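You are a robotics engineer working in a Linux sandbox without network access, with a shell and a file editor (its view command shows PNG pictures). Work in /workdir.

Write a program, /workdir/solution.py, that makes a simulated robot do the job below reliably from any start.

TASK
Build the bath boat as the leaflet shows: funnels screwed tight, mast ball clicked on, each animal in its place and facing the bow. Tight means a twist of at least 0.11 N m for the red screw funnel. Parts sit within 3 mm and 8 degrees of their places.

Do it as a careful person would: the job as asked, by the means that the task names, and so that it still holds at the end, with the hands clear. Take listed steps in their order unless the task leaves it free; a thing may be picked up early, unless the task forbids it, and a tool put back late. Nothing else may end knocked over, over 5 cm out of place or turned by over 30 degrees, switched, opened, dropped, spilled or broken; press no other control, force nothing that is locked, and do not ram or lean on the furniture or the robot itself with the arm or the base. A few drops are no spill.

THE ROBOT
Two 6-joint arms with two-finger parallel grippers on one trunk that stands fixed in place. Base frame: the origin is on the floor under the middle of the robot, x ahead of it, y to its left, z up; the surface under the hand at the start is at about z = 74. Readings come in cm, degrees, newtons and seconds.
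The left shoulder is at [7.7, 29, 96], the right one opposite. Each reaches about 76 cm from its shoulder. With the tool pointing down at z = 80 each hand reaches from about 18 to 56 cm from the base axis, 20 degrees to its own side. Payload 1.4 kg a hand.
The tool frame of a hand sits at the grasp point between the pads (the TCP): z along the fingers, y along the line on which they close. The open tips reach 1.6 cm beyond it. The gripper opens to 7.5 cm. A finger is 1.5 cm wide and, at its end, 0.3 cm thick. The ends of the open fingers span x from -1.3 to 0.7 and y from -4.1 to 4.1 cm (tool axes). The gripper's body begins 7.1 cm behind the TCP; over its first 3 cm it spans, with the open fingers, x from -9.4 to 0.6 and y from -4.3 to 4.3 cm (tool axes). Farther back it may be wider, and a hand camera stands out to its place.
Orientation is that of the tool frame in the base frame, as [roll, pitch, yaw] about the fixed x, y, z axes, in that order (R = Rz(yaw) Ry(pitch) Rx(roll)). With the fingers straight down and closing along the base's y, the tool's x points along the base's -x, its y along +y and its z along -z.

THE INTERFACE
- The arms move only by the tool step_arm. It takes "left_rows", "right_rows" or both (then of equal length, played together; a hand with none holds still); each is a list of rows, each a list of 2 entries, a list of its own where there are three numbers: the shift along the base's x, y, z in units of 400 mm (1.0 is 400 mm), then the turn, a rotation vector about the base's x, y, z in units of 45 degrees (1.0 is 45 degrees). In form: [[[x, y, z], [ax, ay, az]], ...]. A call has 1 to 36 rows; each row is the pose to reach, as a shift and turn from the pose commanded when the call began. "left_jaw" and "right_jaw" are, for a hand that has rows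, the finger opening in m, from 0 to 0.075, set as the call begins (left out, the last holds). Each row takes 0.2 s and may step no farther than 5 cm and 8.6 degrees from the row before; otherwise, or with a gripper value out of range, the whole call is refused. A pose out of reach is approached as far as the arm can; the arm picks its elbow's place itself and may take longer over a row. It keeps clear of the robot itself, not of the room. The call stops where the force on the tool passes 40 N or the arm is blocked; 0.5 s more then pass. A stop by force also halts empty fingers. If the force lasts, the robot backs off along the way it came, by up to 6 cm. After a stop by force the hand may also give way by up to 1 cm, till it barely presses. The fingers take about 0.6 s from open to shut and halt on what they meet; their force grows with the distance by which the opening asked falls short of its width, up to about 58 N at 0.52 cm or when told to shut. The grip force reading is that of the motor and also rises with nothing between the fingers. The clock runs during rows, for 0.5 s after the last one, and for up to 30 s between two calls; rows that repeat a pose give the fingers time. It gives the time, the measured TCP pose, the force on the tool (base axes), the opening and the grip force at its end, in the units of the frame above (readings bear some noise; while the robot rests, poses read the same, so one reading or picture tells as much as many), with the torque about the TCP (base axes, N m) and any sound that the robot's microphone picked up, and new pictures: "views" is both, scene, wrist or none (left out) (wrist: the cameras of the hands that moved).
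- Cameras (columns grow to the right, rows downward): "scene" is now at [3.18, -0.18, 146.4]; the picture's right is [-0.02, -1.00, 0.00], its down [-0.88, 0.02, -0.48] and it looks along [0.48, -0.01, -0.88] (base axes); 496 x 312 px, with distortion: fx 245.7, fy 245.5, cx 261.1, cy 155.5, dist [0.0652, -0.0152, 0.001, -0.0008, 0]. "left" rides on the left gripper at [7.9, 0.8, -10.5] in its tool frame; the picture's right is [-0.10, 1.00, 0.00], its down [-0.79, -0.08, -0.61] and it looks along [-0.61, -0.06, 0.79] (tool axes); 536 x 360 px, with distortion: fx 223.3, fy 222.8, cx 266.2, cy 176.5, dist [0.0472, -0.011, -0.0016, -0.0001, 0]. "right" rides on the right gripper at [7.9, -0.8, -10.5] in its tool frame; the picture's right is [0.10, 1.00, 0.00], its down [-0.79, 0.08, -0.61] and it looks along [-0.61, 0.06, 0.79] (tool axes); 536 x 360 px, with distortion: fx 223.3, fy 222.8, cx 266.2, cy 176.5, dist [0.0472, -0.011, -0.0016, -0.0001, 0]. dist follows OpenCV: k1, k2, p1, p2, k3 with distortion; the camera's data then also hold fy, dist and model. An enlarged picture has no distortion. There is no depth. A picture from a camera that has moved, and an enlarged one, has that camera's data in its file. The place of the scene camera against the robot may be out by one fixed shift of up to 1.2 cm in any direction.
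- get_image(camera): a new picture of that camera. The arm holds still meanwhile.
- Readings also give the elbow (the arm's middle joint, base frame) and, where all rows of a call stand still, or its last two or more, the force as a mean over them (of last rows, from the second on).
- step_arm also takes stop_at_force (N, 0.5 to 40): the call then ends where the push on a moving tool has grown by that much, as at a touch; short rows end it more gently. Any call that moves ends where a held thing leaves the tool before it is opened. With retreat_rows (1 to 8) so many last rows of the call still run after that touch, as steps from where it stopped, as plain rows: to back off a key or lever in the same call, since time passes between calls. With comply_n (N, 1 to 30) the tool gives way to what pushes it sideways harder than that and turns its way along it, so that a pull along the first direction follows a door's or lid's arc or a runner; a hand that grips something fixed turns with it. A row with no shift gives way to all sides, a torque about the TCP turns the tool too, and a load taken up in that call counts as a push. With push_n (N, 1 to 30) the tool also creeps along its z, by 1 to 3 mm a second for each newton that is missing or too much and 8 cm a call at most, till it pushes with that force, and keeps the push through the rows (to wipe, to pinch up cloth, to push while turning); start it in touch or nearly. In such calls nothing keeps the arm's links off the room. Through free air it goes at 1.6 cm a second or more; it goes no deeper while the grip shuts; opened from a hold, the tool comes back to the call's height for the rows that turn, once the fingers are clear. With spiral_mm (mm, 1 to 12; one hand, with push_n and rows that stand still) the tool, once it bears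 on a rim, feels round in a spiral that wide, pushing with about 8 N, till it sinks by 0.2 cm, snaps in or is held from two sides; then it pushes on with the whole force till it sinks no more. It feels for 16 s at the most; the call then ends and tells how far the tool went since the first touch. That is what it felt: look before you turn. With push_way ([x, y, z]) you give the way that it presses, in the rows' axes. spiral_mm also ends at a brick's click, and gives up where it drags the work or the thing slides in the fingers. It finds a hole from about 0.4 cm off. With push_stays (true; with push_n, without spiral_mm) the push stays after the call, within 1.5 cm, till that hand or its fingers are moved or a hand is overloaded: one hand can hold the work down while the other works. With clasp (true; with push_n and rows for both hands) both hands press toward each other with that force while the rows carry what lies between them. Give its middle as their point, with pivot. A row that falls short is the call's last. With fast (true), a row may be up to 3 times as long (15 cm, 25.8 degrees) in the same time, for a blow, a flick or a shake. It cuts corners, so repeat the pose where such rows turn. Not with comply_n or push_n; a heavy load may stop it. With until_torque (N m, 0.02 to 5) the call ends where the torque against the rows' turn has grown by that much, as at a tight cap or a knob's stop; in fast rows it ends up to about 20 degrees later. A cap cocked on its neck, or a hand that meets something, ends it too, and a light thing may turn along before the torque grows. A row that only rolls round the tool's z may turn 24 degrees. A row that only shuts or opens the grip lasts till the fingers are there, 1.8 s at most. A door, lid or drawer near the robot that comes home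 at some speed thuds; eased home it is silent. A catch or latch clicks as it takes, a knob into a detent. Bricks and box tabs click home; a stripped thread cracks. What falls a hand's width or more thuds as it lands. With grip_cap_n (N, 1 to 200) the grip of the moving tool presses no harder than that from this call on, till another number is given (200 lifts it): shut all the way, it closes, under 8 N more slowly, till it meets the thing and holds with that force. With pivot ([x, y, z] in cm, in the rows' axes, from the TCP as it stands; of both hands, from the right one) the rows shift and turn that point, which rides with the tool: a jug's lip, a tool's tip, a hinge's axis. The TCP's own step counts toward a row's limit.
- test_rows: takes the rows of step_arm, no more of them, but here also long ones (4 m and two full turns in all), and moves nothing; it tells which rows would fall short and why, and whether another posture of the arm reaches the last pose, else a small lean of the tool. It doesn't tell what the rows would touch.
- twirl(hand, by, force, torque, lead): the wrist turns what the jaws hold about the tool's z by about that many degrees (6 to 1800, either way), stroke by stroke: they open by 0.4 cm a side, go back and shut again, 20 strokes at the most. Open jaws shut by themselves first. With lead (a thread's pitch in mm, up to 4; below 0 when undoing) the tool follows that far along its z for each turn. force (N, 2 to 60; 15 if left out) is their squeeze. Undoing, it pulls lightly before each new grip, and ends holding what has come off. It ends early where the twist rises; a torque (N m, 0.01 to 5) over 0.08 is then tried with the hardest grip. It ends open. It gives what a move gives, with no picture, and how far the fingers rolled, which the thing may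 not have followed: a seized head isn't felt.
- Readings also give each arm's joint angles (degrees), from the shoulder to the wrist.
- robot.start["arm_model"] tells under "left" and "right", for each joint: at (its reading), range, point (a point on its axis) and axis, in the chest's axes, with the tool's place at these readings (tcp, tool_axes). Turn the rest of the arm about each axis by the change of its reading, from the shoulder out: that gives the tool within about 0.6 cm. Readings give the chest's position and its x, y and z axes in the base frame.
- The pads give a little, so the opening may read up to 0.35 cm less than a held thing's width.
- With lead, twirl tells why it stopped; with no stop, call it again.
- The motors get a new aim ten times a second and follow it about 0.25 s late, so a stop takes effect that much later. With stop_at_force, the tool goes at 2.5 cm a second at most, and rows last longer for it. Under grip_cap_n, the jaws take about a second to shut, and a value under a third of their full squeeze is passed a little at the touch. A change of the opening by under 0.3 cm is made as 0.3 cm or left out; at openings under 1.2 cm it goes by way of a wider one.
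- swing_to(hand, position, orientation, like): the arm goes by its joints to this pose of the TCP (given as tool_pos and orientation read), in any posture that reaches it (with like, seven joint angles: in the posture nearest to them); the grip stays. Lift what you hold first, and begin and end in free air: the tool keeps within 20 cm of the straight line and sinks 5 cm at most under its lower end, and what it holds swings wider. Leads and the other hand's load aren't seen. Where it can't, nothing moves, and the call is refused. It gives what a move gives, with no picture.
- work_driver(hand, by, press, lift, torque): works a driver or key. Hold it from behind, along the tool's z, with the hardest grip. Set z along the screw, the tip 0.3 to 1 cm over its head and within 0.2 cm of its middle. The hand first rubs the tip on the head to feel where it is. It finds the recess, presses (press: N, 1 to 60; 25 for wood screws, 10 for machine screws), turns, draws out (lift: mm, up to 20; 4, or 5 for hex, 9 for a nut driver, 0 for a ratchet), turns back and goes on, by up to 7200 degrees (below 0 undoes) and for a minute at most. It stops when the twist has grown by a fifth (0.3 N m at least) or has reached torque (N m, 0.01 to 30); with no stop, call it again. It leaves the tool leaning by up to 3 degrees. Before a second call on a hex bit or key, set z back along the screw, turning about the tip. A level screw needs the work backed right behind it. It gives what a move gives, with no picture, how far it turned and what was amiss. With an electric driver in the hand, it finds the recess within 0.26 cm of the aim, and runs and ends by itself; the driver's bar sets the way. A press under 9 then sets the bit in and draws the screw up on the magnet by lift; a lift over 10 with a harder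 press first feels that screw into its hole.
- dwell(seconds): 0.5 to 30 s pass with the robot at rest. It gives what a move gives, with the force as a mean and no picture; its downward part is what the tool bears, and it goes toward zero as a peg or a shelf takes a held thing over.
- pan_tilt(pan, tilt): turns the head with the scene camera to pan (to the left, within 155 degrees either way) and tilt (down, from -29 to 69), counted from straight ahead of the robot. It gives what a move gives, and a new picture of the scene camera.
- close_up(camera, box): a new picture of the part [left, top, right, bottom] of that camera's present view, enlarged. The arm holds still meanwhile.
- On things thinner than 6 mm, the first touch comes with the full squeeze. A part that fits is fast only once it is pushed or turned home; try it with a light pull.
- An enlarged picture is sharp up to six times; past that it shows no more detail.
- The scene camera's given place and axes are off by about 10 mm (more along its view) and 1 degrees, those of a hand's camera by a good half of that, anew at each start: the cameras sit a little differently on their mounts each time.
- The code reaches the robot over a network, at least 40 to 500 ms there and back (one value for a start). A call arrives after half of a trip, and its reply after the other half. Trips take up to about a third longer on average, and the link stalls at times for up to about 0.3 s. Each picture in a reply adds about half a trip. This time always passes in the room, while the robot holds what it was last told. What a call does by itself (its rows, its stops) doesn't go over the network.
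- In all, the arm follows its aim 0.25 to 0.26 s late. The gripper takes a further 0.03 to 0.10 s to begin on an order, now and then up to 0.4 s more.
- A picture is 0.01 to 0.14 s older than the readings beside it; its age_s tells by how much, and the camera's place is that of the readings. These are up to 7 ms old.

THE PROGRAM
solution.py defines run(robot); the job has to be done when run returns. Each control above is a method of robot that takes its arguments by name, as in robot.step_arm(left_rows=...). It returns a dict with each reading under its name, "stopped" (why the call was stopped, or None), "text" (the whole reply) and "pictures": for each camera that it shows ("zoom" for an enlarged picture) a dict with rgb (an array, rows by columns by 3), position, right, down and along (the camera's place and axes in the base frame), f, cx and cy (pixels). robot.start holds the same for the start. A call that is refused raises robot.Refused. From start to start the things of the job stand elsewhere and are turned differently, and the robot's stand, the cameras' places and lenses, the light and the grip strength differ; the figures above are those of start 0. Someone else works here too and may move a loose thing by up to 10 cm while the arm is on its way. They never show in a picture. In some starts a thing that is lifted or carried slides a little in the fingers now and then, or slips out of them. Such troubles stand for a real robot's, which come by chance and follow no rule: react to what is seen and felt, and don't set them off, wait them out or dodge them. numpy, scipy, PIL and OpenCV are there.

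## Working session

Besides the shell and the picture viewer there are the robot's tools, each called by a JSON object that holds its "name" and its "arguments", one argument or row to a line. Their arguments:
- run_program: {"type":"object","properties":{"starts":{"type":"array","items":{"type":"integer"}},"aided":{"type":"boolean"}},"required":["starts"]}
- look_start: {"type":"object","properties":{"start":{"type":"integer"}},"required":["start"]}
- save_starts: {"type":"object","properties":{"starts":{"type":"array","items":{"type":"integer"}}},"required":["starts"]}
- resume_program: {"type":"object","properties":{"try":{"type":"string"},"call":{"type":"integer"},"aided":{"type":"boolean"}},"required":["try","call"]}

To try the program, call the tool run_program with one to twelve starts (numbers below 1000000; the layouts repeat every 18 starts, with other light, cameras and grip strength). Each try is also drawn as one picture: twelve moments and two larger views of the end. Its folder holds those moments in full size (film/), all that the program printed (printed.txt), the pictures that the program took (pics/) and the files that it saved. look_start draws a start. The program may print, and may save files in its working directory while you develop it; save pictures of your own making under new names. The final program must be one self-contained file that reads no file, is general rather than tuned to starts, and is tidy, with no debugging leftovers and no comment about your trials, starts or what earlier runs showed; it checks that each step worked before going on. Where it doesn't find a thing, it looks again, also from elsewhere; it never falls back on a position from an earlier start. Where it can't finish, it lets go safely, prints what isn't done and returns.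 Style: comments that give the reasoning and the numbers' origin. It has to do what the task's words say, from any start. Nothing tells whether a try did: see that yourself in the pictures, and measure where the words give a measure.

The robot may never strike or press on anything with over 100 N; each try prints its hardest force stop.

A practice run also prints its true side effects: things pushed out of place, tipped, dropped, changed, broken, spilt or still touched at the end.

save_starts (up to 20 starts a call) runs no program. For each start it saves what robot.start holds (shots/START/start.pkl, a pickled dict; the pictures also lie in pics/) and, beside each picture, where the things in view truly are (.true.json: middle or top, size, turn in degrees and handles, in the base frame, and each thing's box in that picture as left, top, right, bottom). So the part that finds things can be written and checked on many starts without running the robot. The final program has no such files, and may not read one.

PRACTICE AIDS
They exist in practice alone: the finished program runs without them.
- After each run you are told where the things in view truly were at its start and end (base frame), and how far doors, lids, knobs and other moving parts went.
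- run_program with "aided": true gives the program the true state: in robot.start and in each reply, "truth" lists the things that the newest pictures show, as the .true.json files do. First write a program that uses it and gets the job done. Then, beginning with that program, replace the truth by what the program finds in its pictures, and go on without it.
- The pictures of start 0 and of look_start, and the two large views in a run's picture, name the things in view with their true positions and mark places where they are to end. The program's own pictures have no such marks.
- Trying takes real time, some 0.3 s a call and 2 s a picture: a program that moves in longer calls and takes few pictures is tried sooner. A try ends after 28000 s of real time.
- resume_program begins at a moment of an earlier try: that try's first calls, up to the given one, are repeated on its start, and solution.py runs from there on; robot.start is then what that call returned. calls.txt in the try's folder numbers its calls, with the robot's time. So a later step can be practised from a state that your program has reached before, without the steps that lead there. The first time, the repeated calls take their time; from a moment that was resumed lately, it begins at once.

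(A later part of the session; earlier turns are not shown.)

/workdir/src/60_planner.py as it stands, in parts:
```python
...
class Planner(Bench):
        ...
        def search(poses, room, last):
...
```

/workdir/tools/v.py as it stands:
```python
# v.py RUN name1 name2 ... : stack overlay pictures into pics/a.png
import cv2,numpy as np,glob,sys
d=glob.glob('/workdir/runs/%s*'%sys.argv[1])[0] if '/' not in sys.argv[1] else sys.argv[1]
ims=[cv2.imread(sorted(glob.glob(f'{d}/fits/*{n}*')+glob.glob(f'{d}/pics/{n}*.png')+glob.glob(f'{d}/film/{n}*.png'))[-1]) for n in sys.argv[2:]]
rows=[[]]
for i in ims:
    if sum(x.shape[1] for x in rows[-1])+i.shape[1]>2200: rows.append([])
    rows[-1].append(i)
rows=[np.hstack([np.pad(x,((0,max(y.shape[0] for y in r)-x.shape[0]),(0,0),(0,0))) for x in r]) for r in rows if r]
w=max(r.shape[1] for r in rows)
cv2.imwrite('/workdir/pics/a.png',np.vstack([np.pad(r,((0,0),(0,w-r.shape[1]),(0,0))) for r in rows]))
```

```bash
cd /workdir; awk '/===== 16 fox body/,/===== 17/' runs/027_start27/log.txt | grep -v "load\|attempt" | cut -c1-170 | head -50; sed -n 76,162p src/25_shapes.py
```

```text
1205 2211 ===== 16 fox body
1210 2224 refind fox body 0.89 [ 0.21 -0.25  0.  ] [-0.  0.  1.] 0.00
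1214 2233 grip fox body right 4.98 tilt 22.00 miss [ 0.07  0.05 -0.01] width 2.80 2.69 [-48.  55.  65.  57. -21. 105.]
1220 2246 observer left -0.78 [-29.  38.  67.  76.  57.  87.]
1227 2257 measure fox body [ 0.16 -0.13  1.6 ] 4.54 -10.15 ['0.53', '0.68', '0.43'] drift [ 0.07  0.1  -0.16] [ 0.04 -0.03 -0.04]
1232 2263 measure fox body [-0.36  0.28  1.91] 5.06 9.09 ['0.63', '0.71', '0.39'] drift [ 0.09  0.18 -0.06] [-0.02 -0.05 -0.11]
1237 2269 measure fox body [ 0.02 -0.06  1.54] 0.10 -0.22 ['0.56', '0.69', '0.39'] drift [ 0.1   0.19 -0.12] [-0.02 -0.05 -0.15]
1238 2274 try fox body 0 [-0.04  0.03  0.42] 0.08 0.08 entry 1.00 aside [0. 0.] [0. 0.]
1242 2274 measure fox body [-0.22 -0.4   0.44] 6.70 0.85 ['0.52', '0.68', '0.36'] drift [ 0.1   0.17 -0.15] [-0.05 -0.05 -0.14]
1243 2280 try fox body 1 [-0.09  0.18  0.95] 0.24 -0.00 entry 1.00 aside [0.07 0.1 ] [-0.  0.]
1247 2280 measure fox body [0.07 0.61 1.02] 6.56 -1.03 ['0.55', '0.70', '0.36'] drift [ 0.14  0.2  -0.07] [-0.06 -0.05 -0.15]
1248 2286 try fox body 2 [0.04 0.02 0.32] 0.08 0.19 entry 1.00 aside [0.05 0.  ] [ 0. -0.]
1252 2286 measure fox body [-0.13 -0.39  0.04] 6.17 1.06 ['0.62', '0.69', '0.47'] drift [ 0.12  0.18 -0.21] [-0.05 -0.04 -0.15]
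1253 2292 try fox body 3 [0.11 0.2  0.74] 0.19 0.13 entry 1.00 aside [0.08 0.1 ] [0.02 0.02]
1257 2292 measure fox body [0.27 0.6  1.04] 6.55 -1.09 ['0.56', '0.71', '0.33'] drift [ 0.17  0.2  -0.08] [-0.08 -0.04 -0.2 ]
1258 2297 try fox body 4 [-0.05 -0.03  0.9 ] 0.39 0.26 entry 1.00 aside [0.01 0.  ] [-0.04 -0.01]
1262 2297 measure fox body [-0.23 -0.43  0.87] 6.07 -0.33 ['0.52', '0.65', '0.38'] drift [ 0.18  0.21 -0.14] [-0.09 -0.05 -0.21]
1263 2303 try fox body 5 [0.12 0.02 0.94] 0.25 -0.14 entry 1.00 aside [0.07 0.1 ] [ 0.04 -0.03]
1267 2303 measure fox body [0.57 0.15 1.03] 6.77 -10.32 ['0.48', '0.70', '0.49'] drift [ 0.2   0.21 -0.06] [-0.11 -0.04 -0.25]
1268 2308 try fox body 6 [-0.05  0.23  1.01] 0.54 -0.07 entry 1.00 aside [-0.03  0.05] [-0.02  0.06]
1272 2308 measure fox body [-0.37  0.46  1.04] 5.71 10.27 ['0.54', '0.69', '0.42'] drift [ 0.18  0.21 -0.07] [-0.13 -0.05 -0.29]
1273 2314 try fox body 7 [-0.04  0.03  0.4 ] 0.44 0.18 entry 1.00 aside [ 0.07 -0.05] [-0.03 -0.06]
1277 2314 measure fox body [-0.24 -0.41  0.38] 6.07 0.40 ['0.51', '0.69', '0.46'] drift [ 0.16  0.22 -0.14] [-0.14 -0.07 -0.3 ]
1278 2320 try fox body 8 [0.11 0.1  0.97] 0.17 0.18 entry 1.00 aside [0.13 0.05] [0.07 0.03]
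1282 2320 measure fox body [0.59 0.26 1.03] 7.50 -9.45 ['0.46', '0.69', '0.35'] drift [ 0.15  0.21 -0.06] [-0.18 -0.05 -0.35]
1283 2326 try fox body 9 [-0.02 -0.07  0.98] 0.20 0.09 entry 1.00 aside [ 0.03 -0.02] [-0.07  0.03]
1287 2326 measure fox body [-0.37  0.13  1.03] 5.88 9.06 ['0.49', '0.65', '0.40'] drift [ 0.13  0.24 -0.08] [-0.18 -0.06 -0.39]
1288 2332 try fox body 10 [ 0.03 -0.08  0.91] 0.17 0.15 entry 1.00 aside [ 0.12 -0.05] [ 0.04 -0.08]
1292 2332 measure fox body [-0.07 -0.64  0.88] 10.24 0.48 ['0.50', '0.61', '0.32'] drift [ 0.14  0.21 -0.16] [-0.21 -0.06 -0.41]
1293 2337 try fox body 11 [0.15 0.23 0.94] 0.49 -0.20 entry 1.00 aside [0.15 0.05] [0.03 0.09]
1297 2337 measure fox body [0.33 0.79 1.11] 10.47 -0.84 ['0.61', '0.72', '0.41'] drift [ 0.14  0.2  -0.03] [-0.21 -0.06 -0.41]
1297 2337 TROUBLE the fox body doesn't find its place
1305 2360 observer left -0.68 [-27.  40.  64.  65.  59.  72.]
1311 2370 measure fox body [-0.05  0.06  1.93] 0.62 0.01 ['0.56', '0.68', '0.32'] drift [ 0.15  0.14 -0.14] [ 0.12  0.13 -0.06]
1316 2376 measure fox body [-0.04 -0.03  1.77] 0.22 -0.18 ['0.54', '0.70', '0.25'] drift [ 0.19  0.16 -0.11] [ 0.07  0.09 -0.14]
1317 2382 try fox body 0 [0.02 0.1  0.49] 0.21 -0.10 entry 1.00 aside [0. 0.] [0. 0.]
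1321 2382 measure fox body [-0.21 -0.65  0.21] 14.64 2.39 ['0.55', '0.66', '0.30'] drift [ 0.17  0.17 -0.16] [ 0.04  0.08 -0.19]
1322 2388 try fox body 1 [-0.09  0.1   0.5 ] 0.32 0.06 entry 1.00 aside [0.06 0.1 ] [-0.  0.]
1326 2388 measure fox body [0.1  0.72 1.01] 14.17 -3.09 ['0.63', '0.69', '0.34'] drift [ 0.18  0.2  -0.02] [ 0.01  0.07 -0.24]
1327 2394 try fox body 2 [-0.04  0.06  0.46] 0.39 0.28 entry 1.00 aside [0.03 0.  ] [ 0. -0.]
1331 2394 measure fox body [-0.02  0.05  0.38] 0.08 0.12 ['0.51', '0.68', '0.29'] drift [ 0.19  0.17 -0.14] [-0.02  0.04 -0.28]
1332 2399 down fox body [ 0.01  0.03 -0.03] 0.24 0.29
1338 2403 locate fox body [0.04 2.88 0.27] y-0.2 l1.4 0.55 hull 0.43 [ 33.4  -16.79  74.  ] y-95.5 l0.0
1338 2403 locate fox body [0.08 2.87 0.37] y-0.1 l0.7 0.61 hull 0.43 [ 33.39 -16.79  74.  ] y-95.5 l0.0
1338 2403 locate fox body [0.15 2.88 1.12] y1.2 l1.9 0.34 hull 0.37 [ 33.38 -16.79  74.  ] y-95.6 l0.0
1338 2403 confirm fox body [-0.02  0.07 -0.03] 0.69 -0.12 0.61
1339 2413 CHECKPOINT 17 call 1339
1339 2413 ===== 17 giraffe head
        s.mark(circle(0.57, x), 1, 'green', 'green')
    return s


def ballast_shape():
    long, wide, high, bevel = 4.97, 2.17, 1.60, 0.10
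    side, lid = rectangle(long, wide, radius=0.18), rectangle(long - 2 * bevel, wide - 2 * bevel, radius=0.1)
    return Shape().loft([level(lid, 0), level(side, bevel), level(side, high - bevel), level(lid, high)], 'steel')


def wheel_shape():
    """It rests on two of its six paddles, with the axle along y."""
    T = pose((0, 0, 2.11), SIDEWAYS)
    axle, reach, rim, inner = 0.39, 2.38, 2.01, 1.59
    s = Shape().lathe([(axle - 0.1, -4.3), (axle, -4.2), (axle, 4.2), (axle - 0.1, 4.3)], 'white', T, 20)
    s.prism(circle(0.91, n=12), -2.5, 2.5, 'red', T)
    for k in range(6):
        s.prism(rectangle(reach - 0.4, 0.24, reach / 2 + 0.2), -2.5, 2.5, 'red', T @ upright(0, 0, 0, 60 * k))
    for z in (-2.5, 2.3):
        s.ring([(inner, z), (rim, z), (rim, z + 0.2), (inner, z + 0.2)], 'red', T)
    return s


def funnel_shape():
    foot, cap, band = 1.20, 1.23, 2.57
    return Shape().lathe([(foot, 0), (foot, band), (cap, band + 0.001), (cap, 3.6), (0.9, 3.6)],
                         ['red', 'black', 'black', 'black'])


def ball_shape():
    radius, middle = 1.07, 0.89
    a = np.linspace(math.acos(middle / radius), np.pi, 14)
    return Shape().lathe(np.column_stack([radius * np.sin(a), middle - radius * np.cos(a)]), 'red', creases=False)


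def mast_shape():
    foot, step, shaft, shoulder, top = 1.40, 1.52, 0.49, 8.46, 0.32
    return Shape().lathe([(foot, 0), (foot, step), (shaft, step), (shaft, shoulder), (top, shoulder),
                          (top, 12.40), (0.16, 12.7)], 'brown')


def buoy_shape():
    a = np.arange(16) * np.pi / 8
    return Shape().ring(list(np.column_stack([1.25 + 0.63 * np.sin(a), 0.59 * (1 - np.cos(a))])), 'stripes',
                        creases=False)


def pennant_shape():
    flange, step, tube, bore = 1.10, 0.48, 0.75, 0.37
    s = Shape().lathe([(flange, 0), (flange, step), (tube, step), (tube, 3), (bore, 3), (bore, 1)], 'yellow')
    return s.prism(np.array([(-3.78, 2.08), (-0.6, 0.75), (-0.6, 3.00)]), -0.1, 0.1, 'yellow', pose(R=SIDEWAYS))


def body_shape(animal):
    profile = [(1.20, 1.00), (1.40, 1.40), (1.40, 2.80), (0.90, 3.80)]
    if animal == 'giraffe':
        profile.append((0.75, profile[-1][1] + 2.2))
    plinth, peg, tip, neck = 1.80, 0.80, 0.66, profile[-1][1]
    s = Shape().prism(rectangle(plinth, plinth), 0, profile[0][1], FUR[animal]).lathe(profile, FUR[animal])
    return s.loft([level(rectangle(peg, peg), neck), level(rectangle(peg, peg), neck + 0.80),
                   level(rectangle(tip, tip), neck + PEG)], FUR[animal])


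def head_shape(animal):
    fur = FUR[animal]
    s = Shape().lathe([(0.97, 0), (1.28, 0.34), (1.35, 0.48), (1.42, 1.16), (1.30, 1.88), (0.95, 2.32),
                       (0.62, 2.57), (0, 2.70)], fur, creases=False)
    tip, snout, nose = {'fox': (0.24, 2.29, 2.40), 'giraffe': (0.51, 2.19, 2.20), 'lion': (0.51, 1.70, 1.69)}[animal]
    s.lathe([(0.64, 1.31), (tip, snout)], 'white', pose((0, 0, 0.98), FORWARD), 20, False)
    s.ball((nose, 0, 1.07), 0.21, 'black')
    for side in (1, -1):
        s.ball((1.1, side * 0.6, 1.8), 0.16, 'black')
        if animal == 'fox':
            s.loft([level(circle(0.49, 0, side * 0.76, 12), 2.00), level(circle(0.06, 0, side * 0.75, 12), 3.38)],
                   fur, creases=False)
        if animal == 'giraffe':
            s.ball((0, side * 1.16, 2.22), 0.29, fur).ball((0, side * 0.42, 3.26), 0.24, 'brown')
            s.prism(circle(0.14, 0, side * 0.41, 10), 2.5, 3.2, fur)
        if animal == 'lion':
            s.ball((0.10, side * 1.14, 2.25), 0.36, fur)
    if animal == 'lion':
        mane = circle(1, n=24) * np.tile([1.78, 1.52], 12)[:, None]
        s.prism(mane, -0.65, -0.05, 'brown', pose((0, 0, 1.80), about('x', -173) @ FORWARD))
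    return s


# A finger in the tool's axes, from its root to its tip: z, x of its back and of its front
```

```bash
cd /workdir; python tools/v.py runs/027_start27 1237_measure 1242_measure 1247_measure; cp pics/a.png pics/b.png;  python tools/v.py runs/027_start23 1164_measure 1169_measure 1204_measure 1245_locate
```

```text
(no output)
```

View /workdir/pics/b.png

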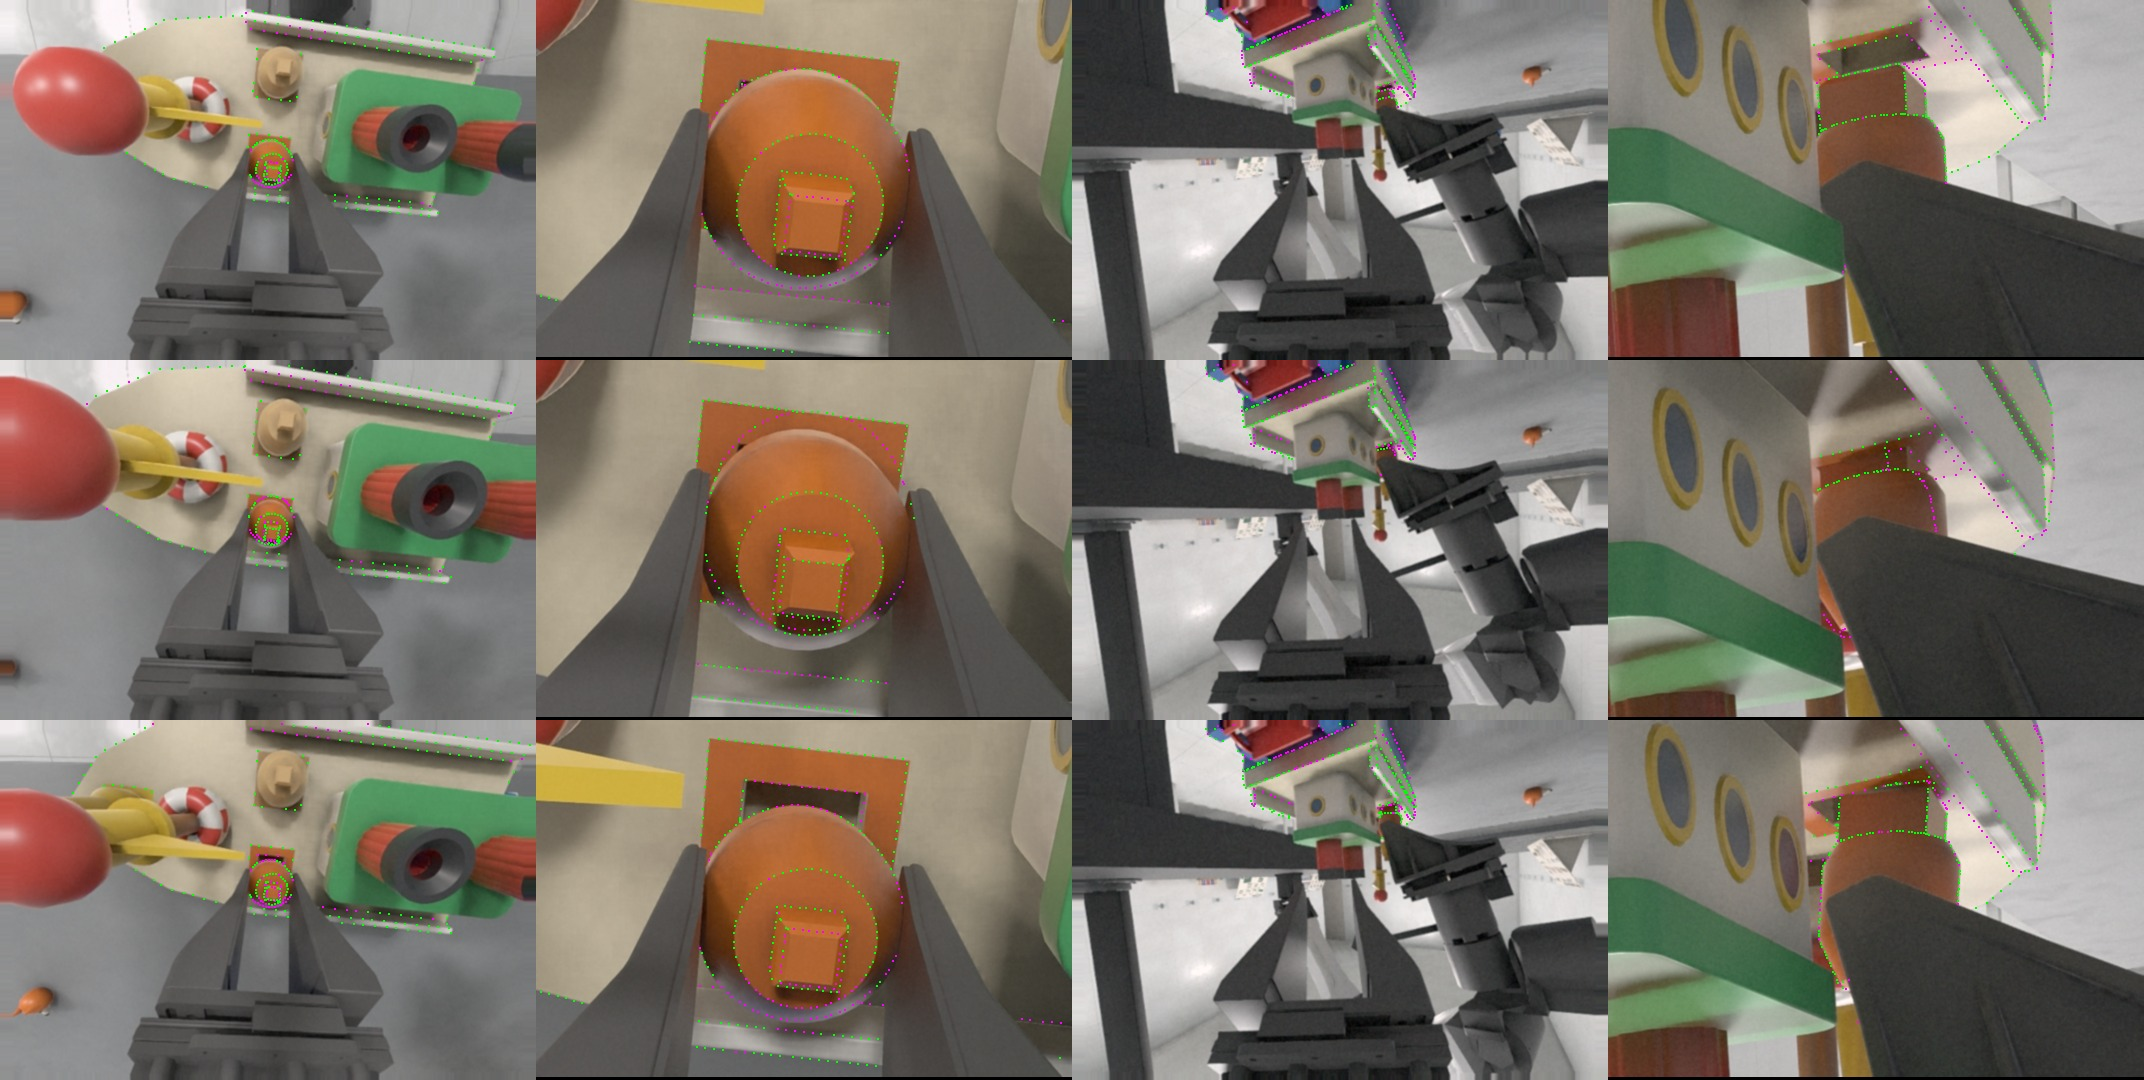

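View /workdir/pics/a.png

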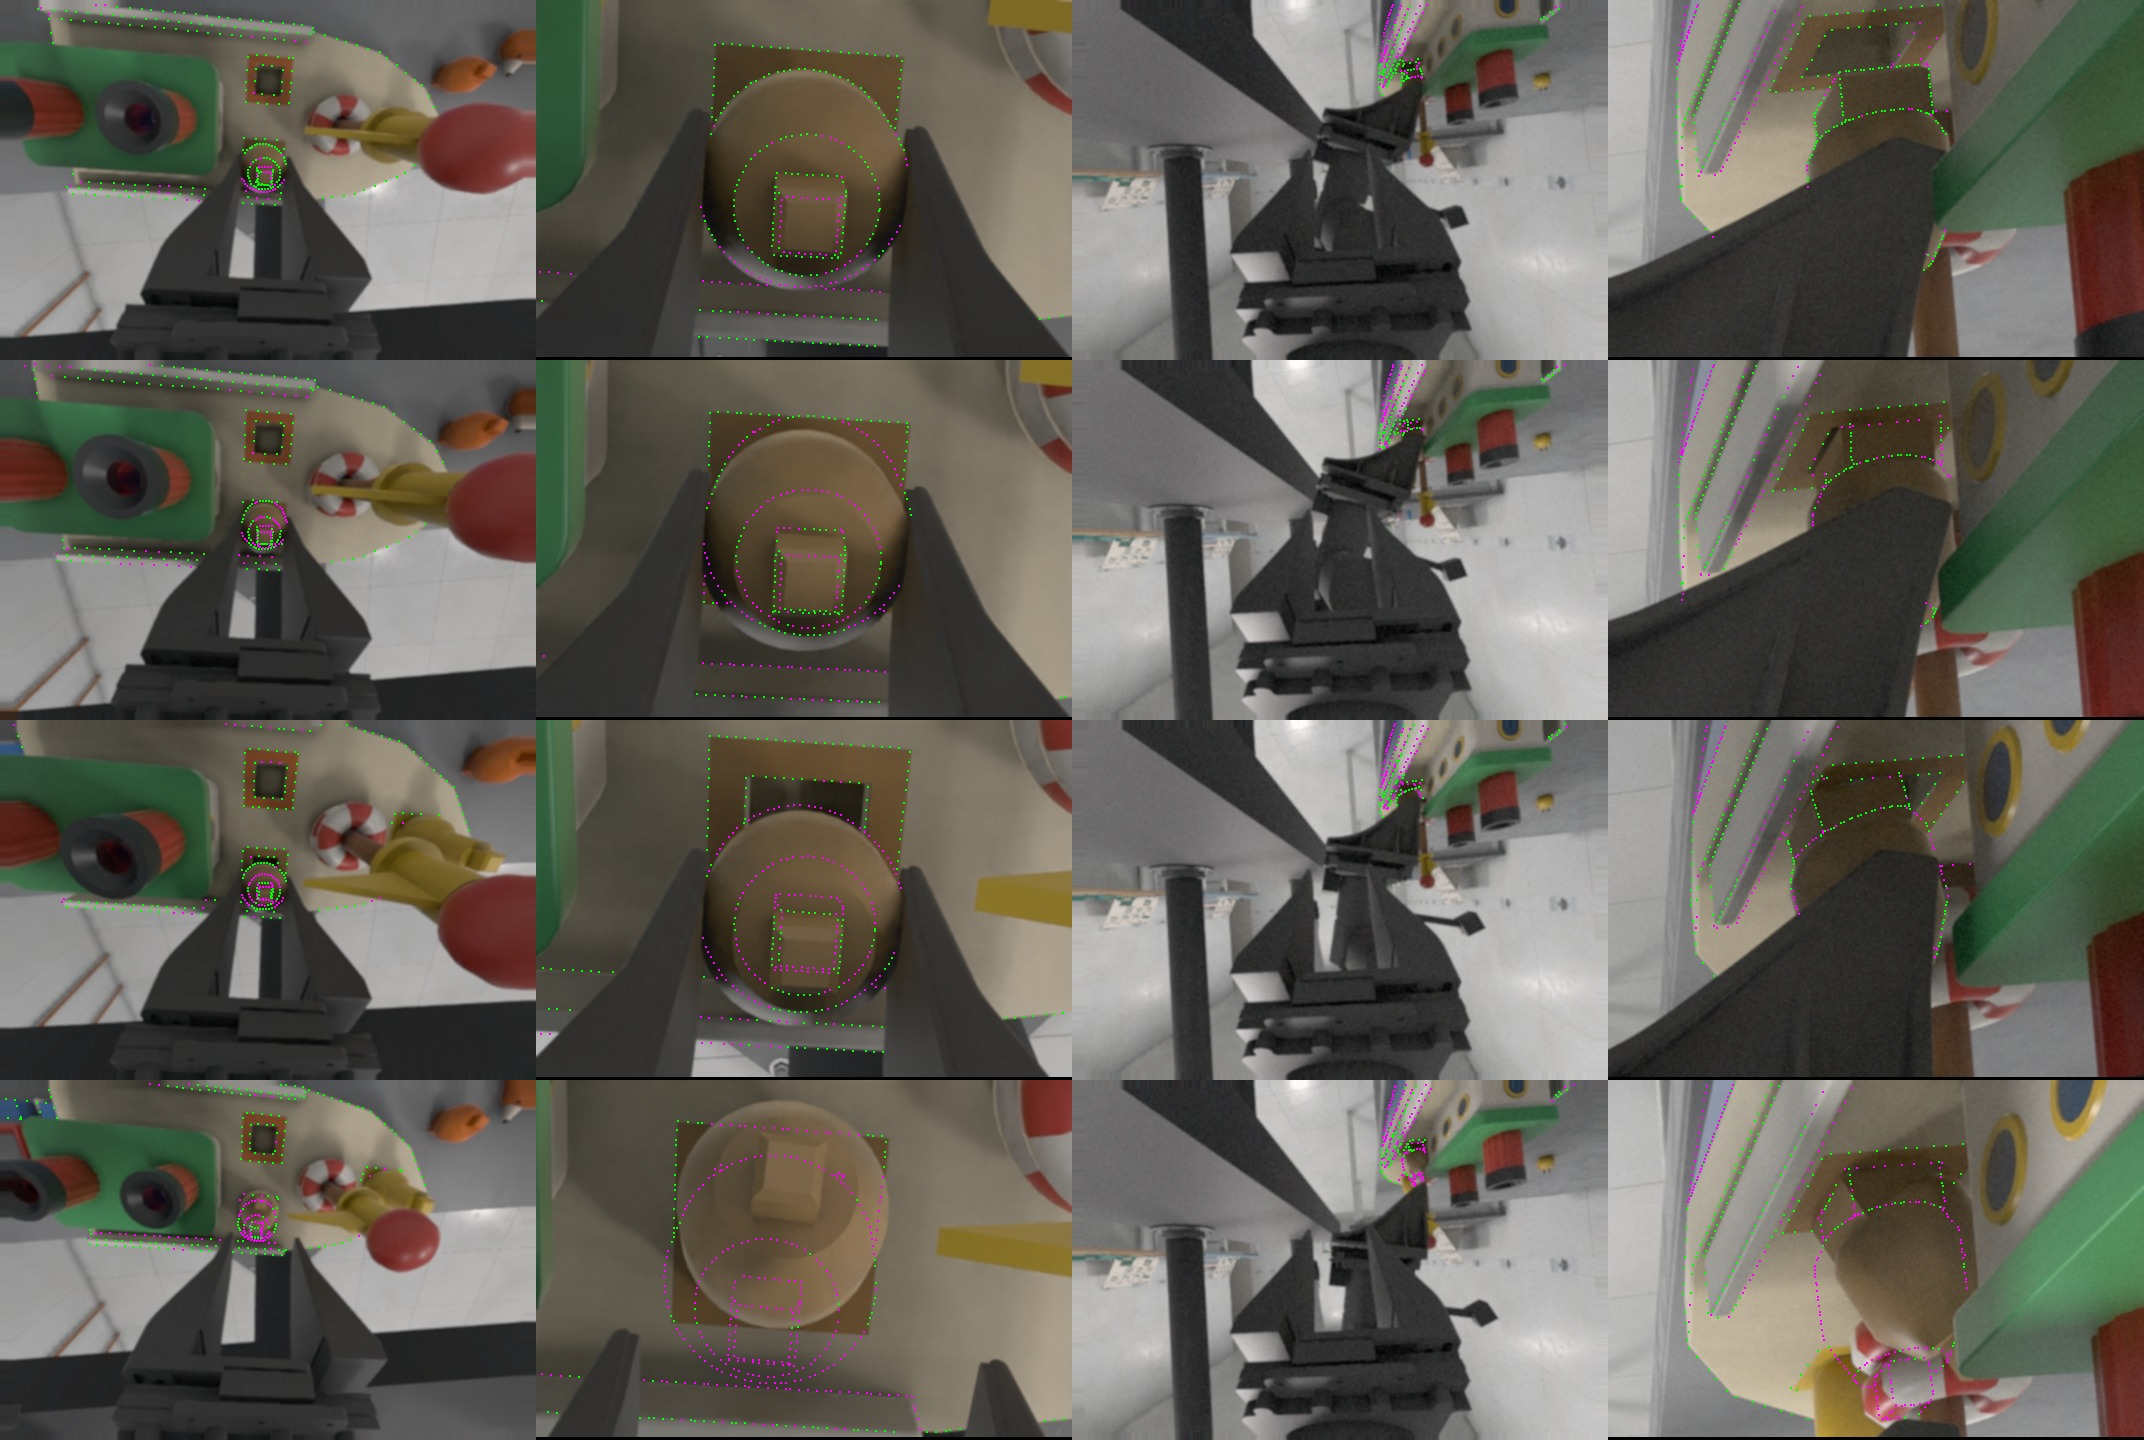

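```bash
cd /workdir; python - <<'E'
import re,glob,numpy as np
for d in sorted(glob.glob('runs/02[67]_start*')):
    first=None;last={}
    for l in open(d+'/log.txt'):
        w=l.split()
        m=re.search(r' (attempt|load) ([a-z ]+) ([\d.]+) \[(.*?)\] \[(.*?)\]',l)
        if not m: continue
        s=float(m[3]); sh=np.array(m[4].split(),float); ro=np.array(m[5].split(),float)
        if m[1]=='attempt':
            if first is None: first=(s,np.linalg.norm(ro))
        else:
            if np.linalg.norm(ro)>4 or np.linalg.norm(sh)>.3:
                if not ('body' in m[2] and d[-2:] in('23','27') and '027' in d and int(w[0])>1190): print(d[5:],w[0],m[2],'before',last.get(m[2]),'narrow',first and first[0],'->',s,sh,ro)
            last[m[2]]=s; first=None
E
```

```text
026_start23 235 ballast before 0.71 narrow 0.59 -> 0.64 [ 0.43  0.13 -0.48] [-0.5  2.3 -1. ]
026_start23 238 ballast before 0.64 narrow 0.42 -> 0.7 [-0.54 -0.09  0.5 ] [-1.1  7.9  0.9]
026_start23 334 cabin before None narrow None -> 0.95 [-0.33 -0.04 -0.09] [ 2.7 -0.7  6.4]
026_start23 369 cabin before 0.24 narrow None -> 0.89 [-0.35  0.03 -0.32] [ 1.6 -0.9  4.1]
026_start23 694 giraffe body before None narrow 0.13 -> 0.48 [-0.44 -0.02 -0.13] [-1.4 -0.9 -1.3]
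026_start23 778 lion body before 0.58 narrow 0.62 -> 0.66 [-0.13 -0.02  0.07] [-2.7  0.3  8. ]
026_start23 782 lion body before 0.66 narrow 0.55 -> 0.59 [-0.16  0.02  0.42] [-2.   1.4  5. ]
026_start23 809 lion body before 0.58 narrow 0.4 -> 0.6 [-0.   -0.05  0.41] [-1.1  3.1  6.1]
026_start23 822 lion body before 0.6 narrow 0.3 -> 0.53 [-0.24  0.09 -0.07] [-1.4 -4.3 -0.1]
026_start23 879 lion body before 0.84 narrow 0.64 -> 0.75 [-0.04  0.01  0.26] [-1.3  1.5 -3.7]
026_start23 938 lion body before 0.73 narrow 0.38 -> 0.55 [ 1.05 -0.04 -0.98] [1.7 8.2 5.1]
026_start23 943 lion body before 0.55 narrow 0.51 -> 0.57 [-0.56  0.11  0.08] [-0.  -8.1 -0.6]
026_start23 958 lion body before 0.59 narrow 0.53 -> 0.58 [ 0.3  -0.1  -0.08] [ 0.6  4.6 -0.5]
026_start23 988 lion body before 0.5 narrow 0.57 -> 0.61 [ 0.35  0.06 -0.09] [1.2 5.2 3.3]
026_start23 993 lion body before 0.61 narrow 0.54 -> 0.66 [-0.65  0.09  0.34] [-2.2 -8.2 -3.4]
026_start23 998 lion body before 0.66 narrow 0.59 -> 0.66 [ 0.32 -0.06 -0.16] [ 0.4  3.5 -0.7]
026_start23 1008 lion body before 0.54 narrow 0.57 -> 0.62 [-0.52  0.03  0.25] [-2.1 -6.6 -4.4]
026_start23 1021 lion body before 0.62 narrow 0.41 -> 0.58 [-0.36 -0.09  0.71] [-0.1  0.4 -1.9]
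026_start23 1036 lion body before 0.58 narrow 0.55 -> 0.6 [-0.39 -0.02  0.45] [-0.3 -2.3 -0.9]
026_start24 127 hull before None narrow None -> 0.75 [-0.28  0.02  0.15] [ 0.2 -2.   0.5]
026_start24 152 hull before 0.93 narrow 0.07 -> 0.9 [-0.19  0.2   2.38] [ 0.7  1.2 -4.2]
026_start24 161 deck before 0.84 narrow None -> 0.83 [-0.    0.02  0.38] [-0.7 -0.1 -0. ]
026_start24 884 fox body before 0.68 narrow 0.63 -> 0.78 [-0.2  -0.04  0.  ] [-4.8  0.2 25.9]
026_start24 913 fox body before 0.75 narrow 0.61 -> 0.73 [-0.03 -0.03  0.07] [  4.1   1.2 -16.5]
026_start24 917 fox body before 0.73 narrow None -> 0.84 [-0.02  0.    0.  ] [ 0.7 -0.3 -4. ]
026_start24 1077 fox head before None narrow 0.6 -> 0.66 [ 0.03  0.01 -0.01] [-3.1 -0.9 -2.7]
026_start24 1162 fox head before 0.62 narrow 0.47 -> 0.58 [-0.73  0.08 -0.05] [ -0.8 -22.7  -4.2]
026_start24 1170 fox head before 0.58 narrow None -> 0.7 [ 0.47 -0.11  0.23] [-0.6 18.9  4.6]
026_start24 1202 fox head before 0.57 narrow 0.28 -> 0.4 [-0.36  0.    0.03] [ 0.1 -9.  -1.3]
026_start24 1207 fox head before 0.4 narrow None -> 1.0 [ 0.12 -0.01 -0.02] [-1.2  3.9  1.5]
026_start24 1212 fox head before 1.0 narrow 0.27 -> 0.49 [-0.1  -0.    0.43] [ 0.2  2.3 -1.2]
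026_start24 1218 fox head before 0.49 narrow 0.04 -> 0.26 [-0.18 -0.19  0.21] [ 2.5 16.6 -3. ]
026_start24 1295 fox head before 0.5 narrow 0.52 -> 0.62 [-0.09 -0.16 -0.15] [ 0.3 -1.8  5.1]
026_start24 1300 fox head before 0.62 narrow 0.39 -> 0.65 [0.22 0.17 0.15] [ 0.1  4.6 -5.2]
026_start24 1315 fox head before 0.59 narrow 0.0 -> 0.16 [-0.07 -0.35 -0.31] [-0.3 -5.4 -8.8]
027_start23 194 wheel before 0.72 narrow 0.2 -> 0.69 [-0.14 -0.02  0.6 ] [ 0.2 -2.5  0.1]
027_start23 282 ballast before 0.65 narrow 0.57 -> 0.63 [-0.18  0.03  0.16] [-0.5 10.2 -0.3]
027_start23 345 cabin before None narrow None -> 0.84 [-0.43  0.01  0.49] [ 2.6 -0.3  4.4]
027_start23 1004 ball before 0.82 narrow 0.42 -> 0.46 [-0.6  -0.05  0.05] [  2.5 -34.4   2.8]
027_start23 1011 ball before 0.46 narrow 0.6 -> 0.75 [ 0.36  0.02 -0.17] [-0.6 13.8 -1.4]
027_start23 1062 ball before 0.45 narrow 0.37 -> 0.42 [ 0.15 -0.01 -0.03] [ 1.   9.2 -2.5]
027_start23 1174 lion body before 0.57 narrow 0.49 -> 0.56 [0.38 0.02 0.02] [-1.7  7.9  4. ]
027_start23 1179 lion body before 0.56 narrow 0.35 -> 0.55 [-0.51 -0.12 -0.22] [-0.6 -9.6  8. ]
027_start23 1184 lion body before 0.55 narrow 0.5 -> 0.55 [-0.   -0.01 -0.01] [  5.   -0.1 -11.6]
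027_start24 840 buoy before 0.79 narrow None -> 0.76 [-0.09  0.    0.36] [-0.5  0.3 -0.7]
027_start24 973 pennant before 0.84 narrow 0.51 -> 0.88 [ 0.09 -0.01  0.01] [ 0.1 -0.4 10.6]
027_start25 128 hull before 0.87 narrow 0.25 -> 0.91 [ 0.44 -0.2  -0.1 ] [2.  0.1 5.3]
027_start25 882 buoy before 0.75 narrow 0.62 -> 0.79 [-0.15  0.01  0.17] [-1.5 -4.5  5.3]
027_start25 935 pennant before None narrow 0.58 -> 0.76 [-0.4   0.01  0.15] [6.7 1.8 4.5]
```

```bash
cd /workdir; awk '/===== 13 ball/,/===== 14/' runs/027_start23/log.txt | grep -v "attempt" | cut -c1-170 | head -24; awk '/===== 13 ball/,/===== 14/' runs/027_start25/log.txt | cut -c1-190 | head -20;  sed -n 284,296p runs/027_start25/log.txt | cut -c1-200
```

```text
 982 1841 ===== 13 ball
 988 1854 refind ball 0.72 [0.03 0.23 0.  ] [-0.  0.  0.] 0.00
 992 1863 grip ball left 0.83 tilt 10.00 miss [-0.02  0.06  0.08] width 2.15 2.01 [ 7. 46. 78. 46. -2. -5.]
 995 1865 load ball 0.82 [ 0.02  0.   -0.07] [-0.1  0.5  0.4]
 998 1875 observer right -2.36 [  9.  15.  76.  59. -43. -43.]
1004 1884 load ball 0.46 [-0.6  -0.05  0.05] [  2.5 -34.4   2.8]
1004 1884 measure ball [ 0.58 -0.02  1.77] 33.55 0.00 ['0.46', '0.67', '0.84', '0.00'] drift [-0.14 -0.07 -0.05] [-0.04  0.04 -0.01]
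1004 1884 TROUBLE the ball has shifted too far in the fingers
1006 1889 stopover ball [35.18 36.   74.  ] y0.0 l0.0 13.32 1.15
1011 1904 load ball 0.75 [ 0.36  0.02 -0.17] [-0.6 13.8 -1.4]
1017 1913 confirm ball [-0.58  0.1   0.  ] 0.00 0.00 0.72
1021 1921 refind ball 0.79 [ 0.1  -0.03  0.  ] [-0.  0. -0.] 0.00
1025 1930 grip ball left 0.83 tilt 10.00 miss [ 0.03  0.   -0.04] width 2.15 2.01 [ 11.  26. 114.  30.  -1.   0.]
1028 1932 load ball 0.81 [ 0.04  0.01 -0.05] [-0.1  0.7  0.4]
1031 1942 observer right -2.30 [  6.   6.  76.  73. -45. -50.]
1037 1951 load ball 0.55 [-0.08 -0.01  0.1 ] [ 0.  -0.8  0.3]
1037 1951 measure ball [ 0.13 -0.08  1.98] 1.74 0.00 ['0.53', '0.73', '0.87', '0.75'] drift [-0.06 -0.02 -0.1 ] [ 0.03 -0.04 -0.01]
1042 1956 load ball 0.50 [-0.01  0.    0.01] [-0.1 -0.7  0. ]
1042 1956 measure ball [-0.16  0.04  1.91] 1.79 0.00 ['0.49', '0.78', '0.87', '0.71'] drift [-0.   -0.04 -0.06] [ 0.06 -0.12 -0.1 ]
1047 1963 load ball 0.50 [-0.01 -0.01 -0.  ] [ 0.  -0.6 -0.3]
1047 1963 measure ball [0.05 0.1  1.7 ] 0.91 0.00 ['0.48', '0.79', '0.86', '0.66'] drift [ 0.03 -0.03 -0.07] [ 0.08 -0.16 -0.13]
1048 1968 try ball 0 [0.04 0.   0.28] 0.21 0.00 entry 1.05 aside [0. 0.] [0. 0.]
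1052 1968 load ball 0.45 [ 0.02 -0.04 -0.  ] [ 0.1  0.2 -0.3]
1052 1968 measure ball [0.14 0.03 0.28] 0.89 0.00 ['0.44', '0.68', '0.82', '0.57'] drift [ 0.05  0.   -0.09] [ 0.06 -0.15 -0.14]
 991 1698 ===== 13 ball
 998 1710 refind ball 0.81 [0.04 0.22 0.  ] [ 0. -0.  0.] 0.00
1002 1719 grip ball left 1.34 tilt 10.00 miss [-0.04 -0.09  0.07] width 2.15 2.05 [13. 47. 76. 50. -1. -6.]
1005 1721 load ball 0.81 [0.04 0.03 0.06] [-0.1  0.2  0.3]
1008 1730 observer right -2.70 [ -2.  19.  71.  71. -62. -71.]
1014 1738 attempt ball 0.59 [-0.14 -0.02  0.17] [-0.1 -2.6 -0.2]
1014 1738 attempt ball 0.54 [-0.22 -0.02  0.21] [-0.6 -7.2 -1.7]
1014 1738 attempt ball 0.53 [-0.23 -0.02  0.21] [-0.9 -7.3 -1.8]
1014 1738 attempt ball 0.57 [-0.21 -0.02  0.21] [-0.2 -6.4  3.3]
1014 1738 attempt ball 0.53 [-0.24 -0.02  0.22] [-0.9 -7.8 -2.3]
1014 1738 attempt ball 0.46 [ 0.29 -0.04  0.  ] [-0.3 28.1 -2.6]
1014 1738 attempt ball 0.54 [-0.52 -0.    0.18] [ -1.7 -27.1   1.3]
1014 1738 load ball 0.59 [-0.14 -0.02  0.17] [-0.1 -2.6 -0.2]
1014 1738 measure ball [ 0.2  -0.06  1.43] 4.17 0.00 ['0.57', '0.70', '0.87', '0.00'] drift [-0.01 -0.   -0.13] [-0.06  0.13  0.02]
1019 1743 attempt ball 0.63 [-0.03  0.    0.04] [-0.5 -0.5 -0.7]
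1019 1743 attempt ball 0.62 [-0.06  0.02  0.08] [-1.4 -1.9 -4.3]
1019 1743 attempt ball 0.62 [-0.07  0.01  0.09] [-0.7 -1.8  5. ]
1019 1743 attempt ball 0.61 [-0.06  0.01  0.08] [-1.3 -1.5 -3.9]
1019 1743 attempt ball 0.61 [-0.07  0.02  0.08] [-1.7 -2.3 -3.5]
1019 1743 attempt ball 0.60 [ 0.25  0.01 -0.01] [-0.5 18.9  0.7]
 899 1524 confirm buoy [ 0.12 -0.1   0.14] 2.04 0.00 0.84
 900 1531 CHECKPOINT 11 call 900
 900 1531 ===== 11 buoy
 907 1551 refind buoy 0.05 [ 4.15 -4.16  0.  ] [-0.  0.  0.] 0.00
 907 1551 TROUBLE the buoy isn't where it was
 911 1559 survey []  MISSING ['buoy']
 912 1559 survey [('buoy', array([77.8, -0.6]))] buoy 0.63 MISSING []
 914 1559 TROUBLE the buoy is out of reach
 916 1559 TROUBLE the buoy is out of reach
 918 1559 TROUBLE the buoy is out of reach
 920 1559 TROUBLE the buoy is out of reach
 922 1559 TROUBLE the buoy is out of reach
 922 1559 FAILED buoy the buoy is out of reach
```

```bash
cd /workdir; ls runs/027_start25/film; cat runs/027_start25/printed.txt | tail -5; grep -n "buoy" runs/027_start25/log.txt | head -8 | cut -c1-250
```

```text
00_0s.png
01_44s.png
02_98s.png
03_160s.png
04_260s.png
05_403s.png
06_627s.png
07_783s.png
08_978s.png
09_1212s.png
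10_1495s.png
11_1757s.png
<run_path>.Stopped: the left arm stopped short (out of reach)
2:   7   10 survey [('hull', array([55.5,  2. ])), ('deck', array([38.5,  4.6]))]  MISSING ['wheel', 'ballast', 'cabin', 'roof', 'funnel', 'mast', 'buoy', 'pennant', 'ball', 'fox body', 'fox head', 'lion body', 'lion head', 'giraffe body', 'giraffe h
3:  41   10 survey [] lion head 0.70; buoy 0.64 MISSING []
269: 861 1470 ===== 10 buoy
270: 866 1478 refind buoy 0.70 [-0.19 -0.15  0.  ] [ 0. -0. -0.] 0.00
271: 870 1486 grip buoy right 2.62 tilt 12.00 miss [-0.09  0.01  0.08] width 3.75 3.36 [ 24.  54.  67.  70.   4. -23.]
272: 873 1488 load buoy 0.75 [-0.19 -0.01 -0.09] [0.1 2.4 0.1]
274: 882 1505 attempt buoy 0.62 [-0.08  0.    0.09] [-0.6 -2.  -0.2]
275: 882 1505 load buoy 0.79 [-0.15  0.01  0.17] [-1.5 -4.5  5.3]
```

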